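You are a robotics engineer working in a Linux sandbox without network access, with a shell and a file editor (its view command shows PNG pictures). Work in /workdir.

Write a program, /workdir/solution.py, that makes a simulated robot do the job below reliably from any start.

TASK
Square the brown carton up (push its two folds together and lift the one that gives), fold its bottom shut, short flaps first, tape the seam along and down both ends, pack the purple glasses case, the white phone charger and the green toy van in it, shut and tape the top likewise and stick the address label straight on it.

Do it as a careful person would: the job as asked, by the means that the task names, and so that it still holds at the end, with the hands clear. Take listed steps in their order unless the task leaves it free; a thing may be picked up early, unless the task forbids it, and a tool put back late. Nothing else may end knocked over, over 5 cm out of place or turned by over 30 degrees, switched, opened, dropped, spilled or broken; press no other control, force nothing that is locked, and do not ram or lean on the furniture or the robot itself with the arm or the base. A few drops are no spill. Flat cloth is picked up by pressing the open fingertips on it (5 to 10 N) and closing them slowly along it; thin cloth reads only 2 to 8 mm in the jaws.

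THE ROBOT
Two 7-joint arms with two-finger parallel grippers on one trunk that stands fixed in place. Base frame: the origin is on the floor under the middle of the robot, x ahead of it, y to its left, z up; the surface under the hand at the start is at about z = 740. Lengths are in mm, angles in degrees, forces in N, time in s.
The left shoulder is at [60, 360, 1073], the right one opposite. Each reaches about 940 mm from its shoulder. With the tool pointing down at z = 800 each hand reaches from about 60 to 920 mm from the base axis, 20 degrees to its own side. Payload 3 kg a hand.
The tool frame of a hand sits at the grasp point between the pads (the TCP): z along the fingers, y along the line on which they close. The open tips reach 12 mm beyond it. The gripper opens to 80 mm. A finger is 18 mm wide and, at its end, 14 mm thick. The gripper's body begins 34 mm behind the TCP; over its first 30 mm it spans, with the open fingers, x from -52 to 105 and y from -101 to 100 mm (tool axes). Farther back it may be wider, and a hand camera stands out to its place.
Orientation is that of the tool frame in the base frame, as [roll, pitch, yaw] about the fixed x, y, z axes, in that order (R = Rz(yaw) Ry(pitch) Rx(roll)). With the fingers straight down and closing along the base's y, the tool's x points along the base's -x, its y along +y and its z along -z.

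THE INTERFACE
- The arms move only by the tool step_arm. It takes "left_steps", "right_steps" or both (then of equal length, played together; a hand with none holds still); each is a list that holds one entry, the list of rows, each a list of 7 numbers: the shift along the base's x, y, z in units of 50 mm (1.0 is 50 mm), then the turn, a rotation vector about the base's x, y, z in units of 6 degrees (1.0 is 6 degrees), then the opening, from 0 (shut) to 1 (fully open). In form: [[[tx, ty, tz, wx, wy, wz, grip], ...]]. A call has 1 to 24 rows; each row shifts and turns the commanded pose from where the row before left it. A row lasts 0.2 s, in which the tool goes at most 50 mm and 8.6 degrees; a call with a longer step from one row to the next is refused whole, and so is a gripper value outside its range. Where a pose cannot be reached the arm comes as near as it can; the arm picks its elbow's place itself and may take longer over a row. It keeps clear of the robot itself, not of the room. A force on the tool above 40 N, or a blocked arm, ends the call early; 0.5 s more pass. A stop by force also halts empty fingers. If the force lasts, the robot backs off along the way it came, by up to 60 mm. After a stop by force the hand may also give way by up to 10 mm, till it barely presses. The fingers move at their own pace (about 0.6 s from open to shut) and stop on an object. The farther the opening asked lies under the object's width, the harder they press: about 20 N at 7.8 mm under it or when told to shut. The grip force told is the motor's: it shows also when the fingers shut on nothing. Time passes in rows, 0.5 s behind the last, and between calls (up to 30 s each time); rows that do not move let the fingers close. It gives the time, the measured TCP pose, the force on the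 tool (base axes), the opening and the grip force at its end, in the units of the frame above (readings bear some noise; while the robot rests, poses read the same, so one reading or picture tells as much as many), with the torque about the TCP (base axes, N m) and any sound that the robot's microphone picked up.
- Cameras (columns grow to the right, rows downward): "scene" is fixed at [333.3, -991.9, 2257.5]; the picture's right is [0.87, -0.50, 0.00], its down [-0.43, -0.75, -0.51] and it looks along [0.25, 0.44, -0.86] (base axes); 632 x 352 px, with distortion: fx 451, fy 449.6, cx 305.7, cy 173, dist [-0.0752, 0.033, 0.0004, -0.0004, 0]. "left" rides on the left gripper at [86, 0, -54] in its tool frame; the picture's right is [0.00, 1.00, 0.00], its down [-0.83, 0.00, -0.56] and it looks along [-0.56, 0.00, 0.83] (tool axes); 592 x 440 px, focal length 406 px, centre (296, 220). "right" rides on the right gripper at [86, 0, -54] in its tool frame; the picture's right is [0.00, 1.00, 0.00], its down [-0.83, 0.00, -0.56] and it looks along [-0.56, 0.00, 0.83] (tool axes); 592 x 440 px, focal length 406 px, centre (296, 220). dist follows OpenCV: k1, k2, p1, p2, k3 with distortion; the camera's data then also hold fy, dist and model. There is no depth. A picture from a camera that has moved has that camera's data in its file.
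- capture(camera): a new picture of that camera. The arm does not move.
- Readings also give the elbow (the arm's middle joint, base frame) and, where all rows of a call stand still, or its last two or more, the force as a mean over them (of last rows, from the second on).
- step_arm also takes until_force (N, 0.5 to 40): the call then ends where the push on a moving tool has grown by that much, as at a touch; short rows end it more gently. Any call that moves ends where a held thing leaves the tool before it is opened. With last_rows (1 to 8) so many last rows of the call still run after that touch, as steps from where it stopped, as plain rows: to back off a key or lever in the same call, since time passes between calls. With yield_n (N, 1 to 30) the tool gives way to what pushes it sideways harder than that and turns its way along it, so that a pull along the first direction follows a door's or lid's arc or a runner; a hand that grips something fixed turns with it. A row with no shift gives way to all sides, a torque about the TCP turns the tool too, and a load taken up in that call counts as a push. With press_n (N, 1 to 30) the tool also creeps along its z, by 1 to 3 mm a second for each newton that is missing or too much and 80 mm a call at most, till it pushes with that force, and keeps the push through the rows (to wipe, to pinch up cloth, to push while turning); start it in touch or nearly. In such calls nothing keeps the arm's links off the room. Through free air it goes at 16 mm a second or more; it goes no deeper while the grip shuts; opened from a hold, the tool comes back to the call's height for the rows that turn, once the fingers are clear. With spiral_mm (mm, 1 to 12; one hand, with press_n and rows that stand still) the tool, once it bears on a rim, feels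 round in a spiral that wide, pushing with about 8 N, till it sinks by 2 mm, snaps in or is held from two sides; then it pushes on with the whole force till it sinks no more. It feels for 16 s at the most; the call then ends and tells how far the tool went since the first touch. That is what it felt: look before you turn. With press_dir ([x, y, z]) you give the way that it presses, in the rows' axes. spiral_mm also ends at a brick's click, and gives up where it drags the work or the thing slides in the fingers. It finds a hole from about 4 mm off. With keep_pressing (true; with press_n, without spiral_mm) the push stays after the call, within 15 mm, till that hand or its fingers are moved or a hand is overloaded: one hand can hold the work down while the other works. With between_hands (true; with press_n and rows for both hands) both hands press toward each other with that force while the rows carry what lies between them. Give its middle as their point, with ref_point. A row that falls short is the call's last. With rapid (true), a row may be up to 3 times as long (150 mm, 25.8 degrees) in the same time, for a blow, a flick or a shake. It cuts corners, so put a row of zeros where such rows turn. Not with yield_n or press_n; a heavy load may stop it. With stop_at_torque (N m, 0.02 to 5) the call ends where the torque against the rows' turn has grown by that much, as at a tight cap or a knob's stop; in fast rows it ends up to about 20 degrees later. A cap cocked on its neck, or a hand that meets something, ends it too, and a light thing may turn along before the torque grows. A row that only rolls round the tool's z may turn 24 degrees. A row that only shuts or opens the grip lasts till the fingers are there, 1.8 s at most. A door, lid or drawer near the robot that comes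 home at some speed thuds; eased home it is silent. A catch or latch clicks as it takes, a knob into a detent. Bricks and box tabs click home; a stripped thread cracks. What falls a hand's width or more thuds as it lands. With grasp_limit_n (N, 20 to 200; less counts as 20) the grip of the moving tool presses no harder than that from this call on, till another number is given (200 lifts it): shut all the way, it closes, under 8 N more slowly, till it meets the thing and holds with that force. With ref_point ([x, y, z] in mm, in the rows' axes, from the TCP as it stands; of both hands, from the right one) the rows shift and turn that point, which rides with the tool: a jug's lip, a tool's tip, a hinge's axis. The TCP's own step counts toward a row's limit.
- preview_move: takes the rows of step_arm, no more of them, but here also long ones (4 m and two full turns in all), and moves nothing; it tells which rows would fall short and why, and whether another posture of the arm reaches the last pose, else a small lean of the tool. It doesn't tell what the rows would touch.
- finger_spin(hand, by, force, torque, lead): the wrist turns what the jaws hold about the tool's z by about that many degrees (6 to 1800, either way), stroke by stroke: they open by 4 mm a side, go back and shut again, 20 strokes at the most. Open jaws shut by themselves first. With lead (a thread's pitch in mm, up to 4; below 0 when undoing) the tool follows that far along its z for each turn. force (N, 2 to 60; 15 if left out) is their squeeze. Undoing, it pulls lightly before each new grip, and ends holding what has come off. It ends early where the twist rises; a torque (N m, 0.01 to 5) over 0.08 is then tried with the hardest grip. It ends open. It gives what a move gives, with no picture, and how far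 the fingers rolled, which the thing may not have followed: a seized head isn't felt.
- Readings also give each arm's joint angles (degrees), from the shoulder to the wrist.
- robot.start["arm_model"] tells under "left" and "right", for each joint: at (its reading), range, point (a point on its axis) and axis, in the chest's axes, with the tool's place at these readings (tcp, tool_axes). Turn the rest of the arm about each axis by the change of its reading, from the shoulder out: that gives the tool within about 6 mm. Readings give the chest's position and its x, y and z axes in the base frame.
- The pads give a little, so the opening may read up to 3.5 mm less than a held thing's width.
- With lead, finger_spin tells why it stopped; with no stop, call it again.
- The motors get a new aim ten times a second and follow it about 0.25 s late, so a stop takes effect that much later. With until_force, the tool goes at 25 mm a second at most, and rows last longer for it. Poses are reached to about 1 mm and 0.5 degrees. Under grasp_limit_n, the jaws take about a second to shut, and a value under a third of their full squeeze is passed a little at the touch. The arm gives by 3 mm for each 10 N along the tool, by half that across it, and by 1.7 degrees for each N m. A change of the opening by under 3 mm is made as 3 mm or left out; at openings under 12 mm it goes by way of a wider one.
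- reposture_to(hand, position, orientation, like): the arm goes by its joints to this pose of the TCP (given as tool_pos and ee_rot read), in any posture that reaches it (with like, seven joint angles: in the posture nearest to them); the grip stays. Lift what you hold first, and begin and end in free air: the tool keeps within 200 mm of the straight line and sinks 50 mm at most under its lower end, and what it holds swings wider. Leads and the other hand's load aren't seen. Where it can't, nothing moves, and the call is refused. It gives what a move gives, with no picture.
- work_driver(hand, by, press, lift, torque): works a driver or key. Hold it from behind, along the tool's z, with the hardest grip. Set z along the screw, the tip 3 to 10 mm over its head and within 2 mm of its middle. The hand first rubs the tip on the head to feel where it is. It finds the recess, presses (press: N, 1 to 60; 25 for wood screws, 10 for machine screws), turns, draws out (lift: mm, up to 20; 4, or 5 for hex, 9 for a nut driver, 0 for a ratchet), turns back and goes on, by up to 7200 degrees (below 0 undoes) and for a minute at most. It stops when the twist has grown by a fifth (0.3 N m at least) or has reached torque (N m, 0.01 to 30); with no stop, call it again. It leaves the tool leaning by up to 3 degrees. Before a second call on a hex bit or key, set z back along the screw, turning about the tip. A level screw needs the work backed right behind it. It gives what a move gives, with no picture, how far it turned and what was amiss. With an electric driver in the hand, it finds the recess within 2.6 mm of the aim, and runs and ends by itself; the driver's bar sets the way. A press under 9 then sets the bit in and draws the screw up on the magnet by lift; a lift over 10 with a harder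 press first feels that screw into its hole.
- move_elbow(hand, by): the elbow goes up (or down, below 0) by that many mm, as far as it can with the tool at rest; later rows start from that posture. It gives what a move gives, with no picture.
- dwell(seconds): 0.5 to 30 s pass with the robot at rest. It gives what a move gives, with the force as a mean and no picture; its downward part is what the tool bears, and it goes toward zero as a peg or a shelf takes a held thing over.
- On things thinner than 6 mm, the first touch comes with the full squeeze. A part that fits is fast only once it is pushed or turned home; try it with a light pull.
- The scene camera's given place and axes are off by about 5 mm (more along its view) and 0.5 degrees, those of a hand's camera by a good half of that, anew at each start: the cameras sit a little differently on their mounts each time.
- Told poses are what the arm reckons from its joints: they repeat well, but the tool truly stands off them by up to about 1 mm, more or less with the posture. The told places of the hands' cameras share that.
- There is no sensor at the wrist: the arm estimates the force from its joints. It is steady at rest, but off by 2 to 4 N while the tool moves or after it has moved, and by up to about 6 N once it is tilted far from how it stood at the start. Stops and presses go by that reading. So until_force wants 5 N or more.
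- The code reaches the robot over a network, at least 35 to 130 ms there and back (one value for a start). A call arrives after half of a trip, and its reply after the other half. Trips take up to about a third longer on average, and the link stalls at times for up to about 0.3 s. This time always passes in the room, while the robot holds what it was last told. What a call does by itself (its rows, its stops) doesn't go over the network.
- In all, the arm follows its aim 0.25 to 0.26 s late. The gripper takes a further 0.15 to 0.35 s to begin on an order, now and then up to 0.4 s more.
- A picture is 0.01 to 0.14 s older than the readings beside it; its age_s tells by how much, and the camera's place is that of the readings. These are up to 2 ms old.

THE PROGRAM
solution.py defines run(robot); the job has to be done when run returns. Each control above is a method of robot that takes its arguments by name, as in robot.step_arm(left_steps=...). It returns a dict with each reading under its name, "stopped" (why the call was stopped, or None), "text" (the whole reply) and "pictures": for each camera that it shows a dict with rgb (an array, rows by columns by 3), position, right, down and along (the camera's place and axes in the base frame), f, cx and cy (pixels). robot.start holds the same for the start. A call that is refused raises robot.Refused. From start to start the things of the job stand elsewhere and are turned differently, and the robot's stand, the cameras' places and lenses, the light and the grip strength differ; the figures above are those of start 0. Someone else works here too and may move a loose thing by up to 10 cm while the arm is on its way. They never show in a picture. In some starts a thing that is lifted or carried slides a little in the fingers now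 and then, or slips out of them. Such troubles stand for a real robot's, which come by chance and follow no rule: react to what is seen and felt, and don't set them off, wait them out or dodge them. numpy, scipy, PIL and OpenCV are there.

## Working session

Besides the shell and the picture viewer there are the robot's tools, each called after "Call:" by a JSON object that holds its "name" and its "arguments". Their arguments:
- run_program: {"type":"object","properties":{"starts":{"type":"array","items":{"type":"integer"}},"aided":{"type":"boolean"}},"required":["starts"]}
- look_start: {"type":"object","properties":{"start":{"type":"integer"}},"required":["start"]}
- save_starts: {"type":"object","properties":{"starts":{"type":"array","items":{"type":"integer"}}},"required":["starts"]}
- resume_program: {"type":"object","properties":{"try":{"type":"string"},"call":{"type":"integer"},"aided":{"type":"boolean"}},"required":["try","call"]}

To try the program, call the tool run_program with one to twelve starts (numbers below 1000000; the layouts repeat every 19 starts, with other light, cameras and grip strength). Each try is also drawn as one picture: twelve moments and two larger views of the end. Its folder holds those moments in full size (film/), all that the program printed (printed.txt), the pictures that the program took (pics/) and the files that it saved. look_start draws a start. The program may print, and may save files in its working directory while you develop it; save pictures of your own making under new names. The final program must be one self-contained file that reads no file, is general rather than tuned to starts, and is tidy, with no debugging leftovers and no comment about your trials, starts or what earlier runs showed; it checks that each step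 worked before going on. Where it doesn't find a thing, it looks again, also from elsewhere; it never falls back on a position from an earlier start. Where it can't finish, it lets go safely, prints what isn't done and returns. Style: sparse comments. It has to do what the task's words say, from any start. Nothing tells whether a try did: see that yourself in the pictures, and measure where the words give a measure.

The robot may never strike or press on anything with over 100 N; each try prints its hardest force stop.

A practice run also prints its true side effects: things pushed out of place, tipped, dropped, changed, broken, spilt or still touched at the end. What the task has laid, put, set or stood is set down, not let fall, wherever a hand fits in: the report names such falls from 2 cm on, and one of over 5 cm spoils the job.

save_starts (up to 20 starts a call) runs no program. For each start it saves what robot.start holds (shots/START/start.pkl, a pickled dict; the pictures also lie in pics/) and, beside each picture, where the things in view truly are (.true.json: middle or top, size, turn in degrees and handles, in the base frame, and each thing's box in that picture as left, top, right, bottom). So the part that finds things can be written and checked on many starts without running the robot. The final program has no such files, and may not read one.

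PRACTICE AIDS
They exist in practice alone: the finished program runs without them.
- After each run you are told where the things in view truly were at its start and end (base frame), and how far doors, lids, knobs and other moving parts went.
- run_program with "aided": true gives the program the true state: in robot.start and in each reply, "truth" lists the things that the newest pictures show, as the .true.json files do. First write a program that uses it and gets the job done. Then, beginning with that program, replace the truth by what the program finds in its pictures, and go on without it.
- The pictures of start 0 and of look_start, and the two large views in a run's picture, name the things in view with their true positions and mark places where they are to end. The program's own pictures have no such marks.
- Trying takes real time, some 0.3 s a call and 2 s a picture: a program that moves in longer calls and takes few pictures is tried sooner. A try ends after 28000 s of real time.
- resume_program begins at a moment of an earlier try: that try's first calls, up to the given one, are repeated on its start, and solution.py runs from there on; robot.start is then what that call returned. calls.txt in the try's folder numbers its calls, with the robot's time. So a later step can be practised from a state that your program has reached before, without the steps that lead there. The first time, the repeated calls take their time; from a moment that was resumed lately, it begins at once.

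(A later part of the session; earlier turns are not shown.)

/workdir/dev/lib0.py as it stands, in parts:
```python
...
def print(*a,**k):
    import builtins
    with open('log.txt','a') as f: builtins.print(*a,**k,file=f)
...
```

```bash
cd /workdir && python3 - <<'E'
import cv2,numpy as np,glob
L=[('1005',n) for n in (266,279,284,286)]+[('1019',n) for n in (254,267,269)]+[('1004',263),('1004',275),('1010',266),('1010',279),('1013',246),('1013',266),('1014',259),('1014',273),('1023',254),('1023',267)]+[('1011',n) for n in (232,234,241,245,259)]+[('1008',n) for n in (227,232,236,238,250)]
T=[]
for s,n in L:
    f=glob.glob(f'runs/05[79]_start{s}/pics/{n:03d}_*.png')[0]
    im=cv2.resize(cv2.imread(f),(252,187),interpolation=cv2.INTER_AREA)
    im=np.uint8(np.clip(im/im.mean()*115,0,255)); cv2.putText(im,f'{s} {n}',(3,14),0,.5,(0,255,255),2); T.append(im)
while len(T)%7: T.append(T[0]*0)
cv2.imwrite('pics/m.png',np.vstack([np.hstack(T[i:i+7]) for i in range(0,len(T),7)]))
E
md5sum solution.py dev/final_057.py; grep -nE "open\(|truth|pickle|imwrite|imread|\.json|start [0-9]" solution.py; python3 -m pyflakes solution.py 2>&1 | head -3; python3 -c "import solution; print(solution.run)"
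```

```text
9b6ccb9351856f0aeffec3e312c49c78  solution.py
9b6ccb9351856f0aeffec3e312c49c78  dev/final_057.py
708:def place_to_open(pose, others, near_edge):
984:        taken = place_to_open(carton, fixed, self.near_edge)
985:        opened = place_to_open(vec(*taken[:2], -90, taken[3]), fixed, self.near_edge)
1022:            goal = place_to_open(self.pose['carton'], self.others(), self.near_edge)
python3.13: No module named pyflakes
<function run at 0x7f42608609a0>
```

View /workdir/pics/m.png

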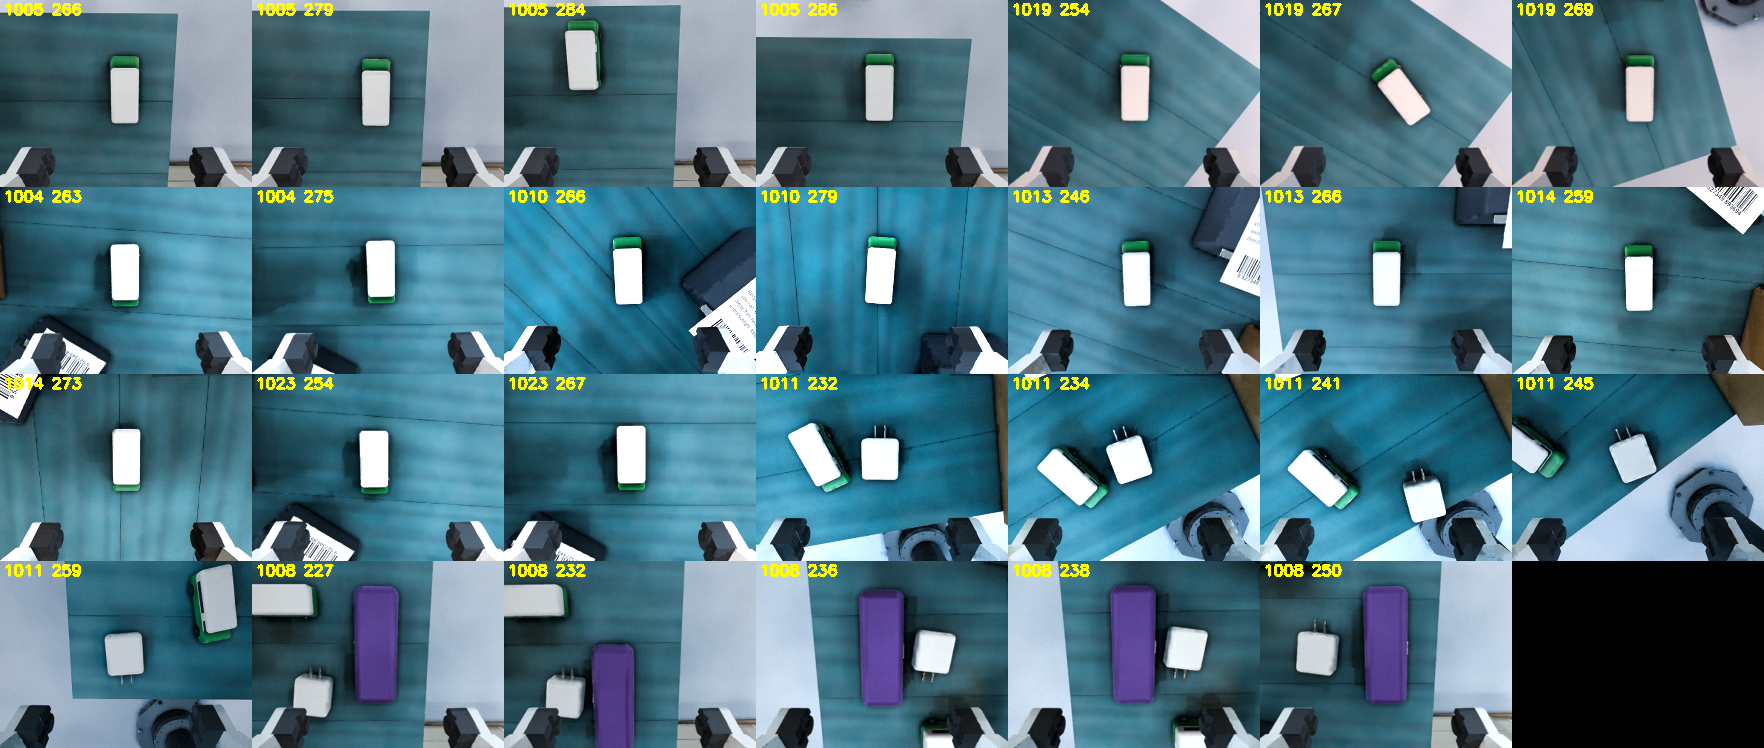

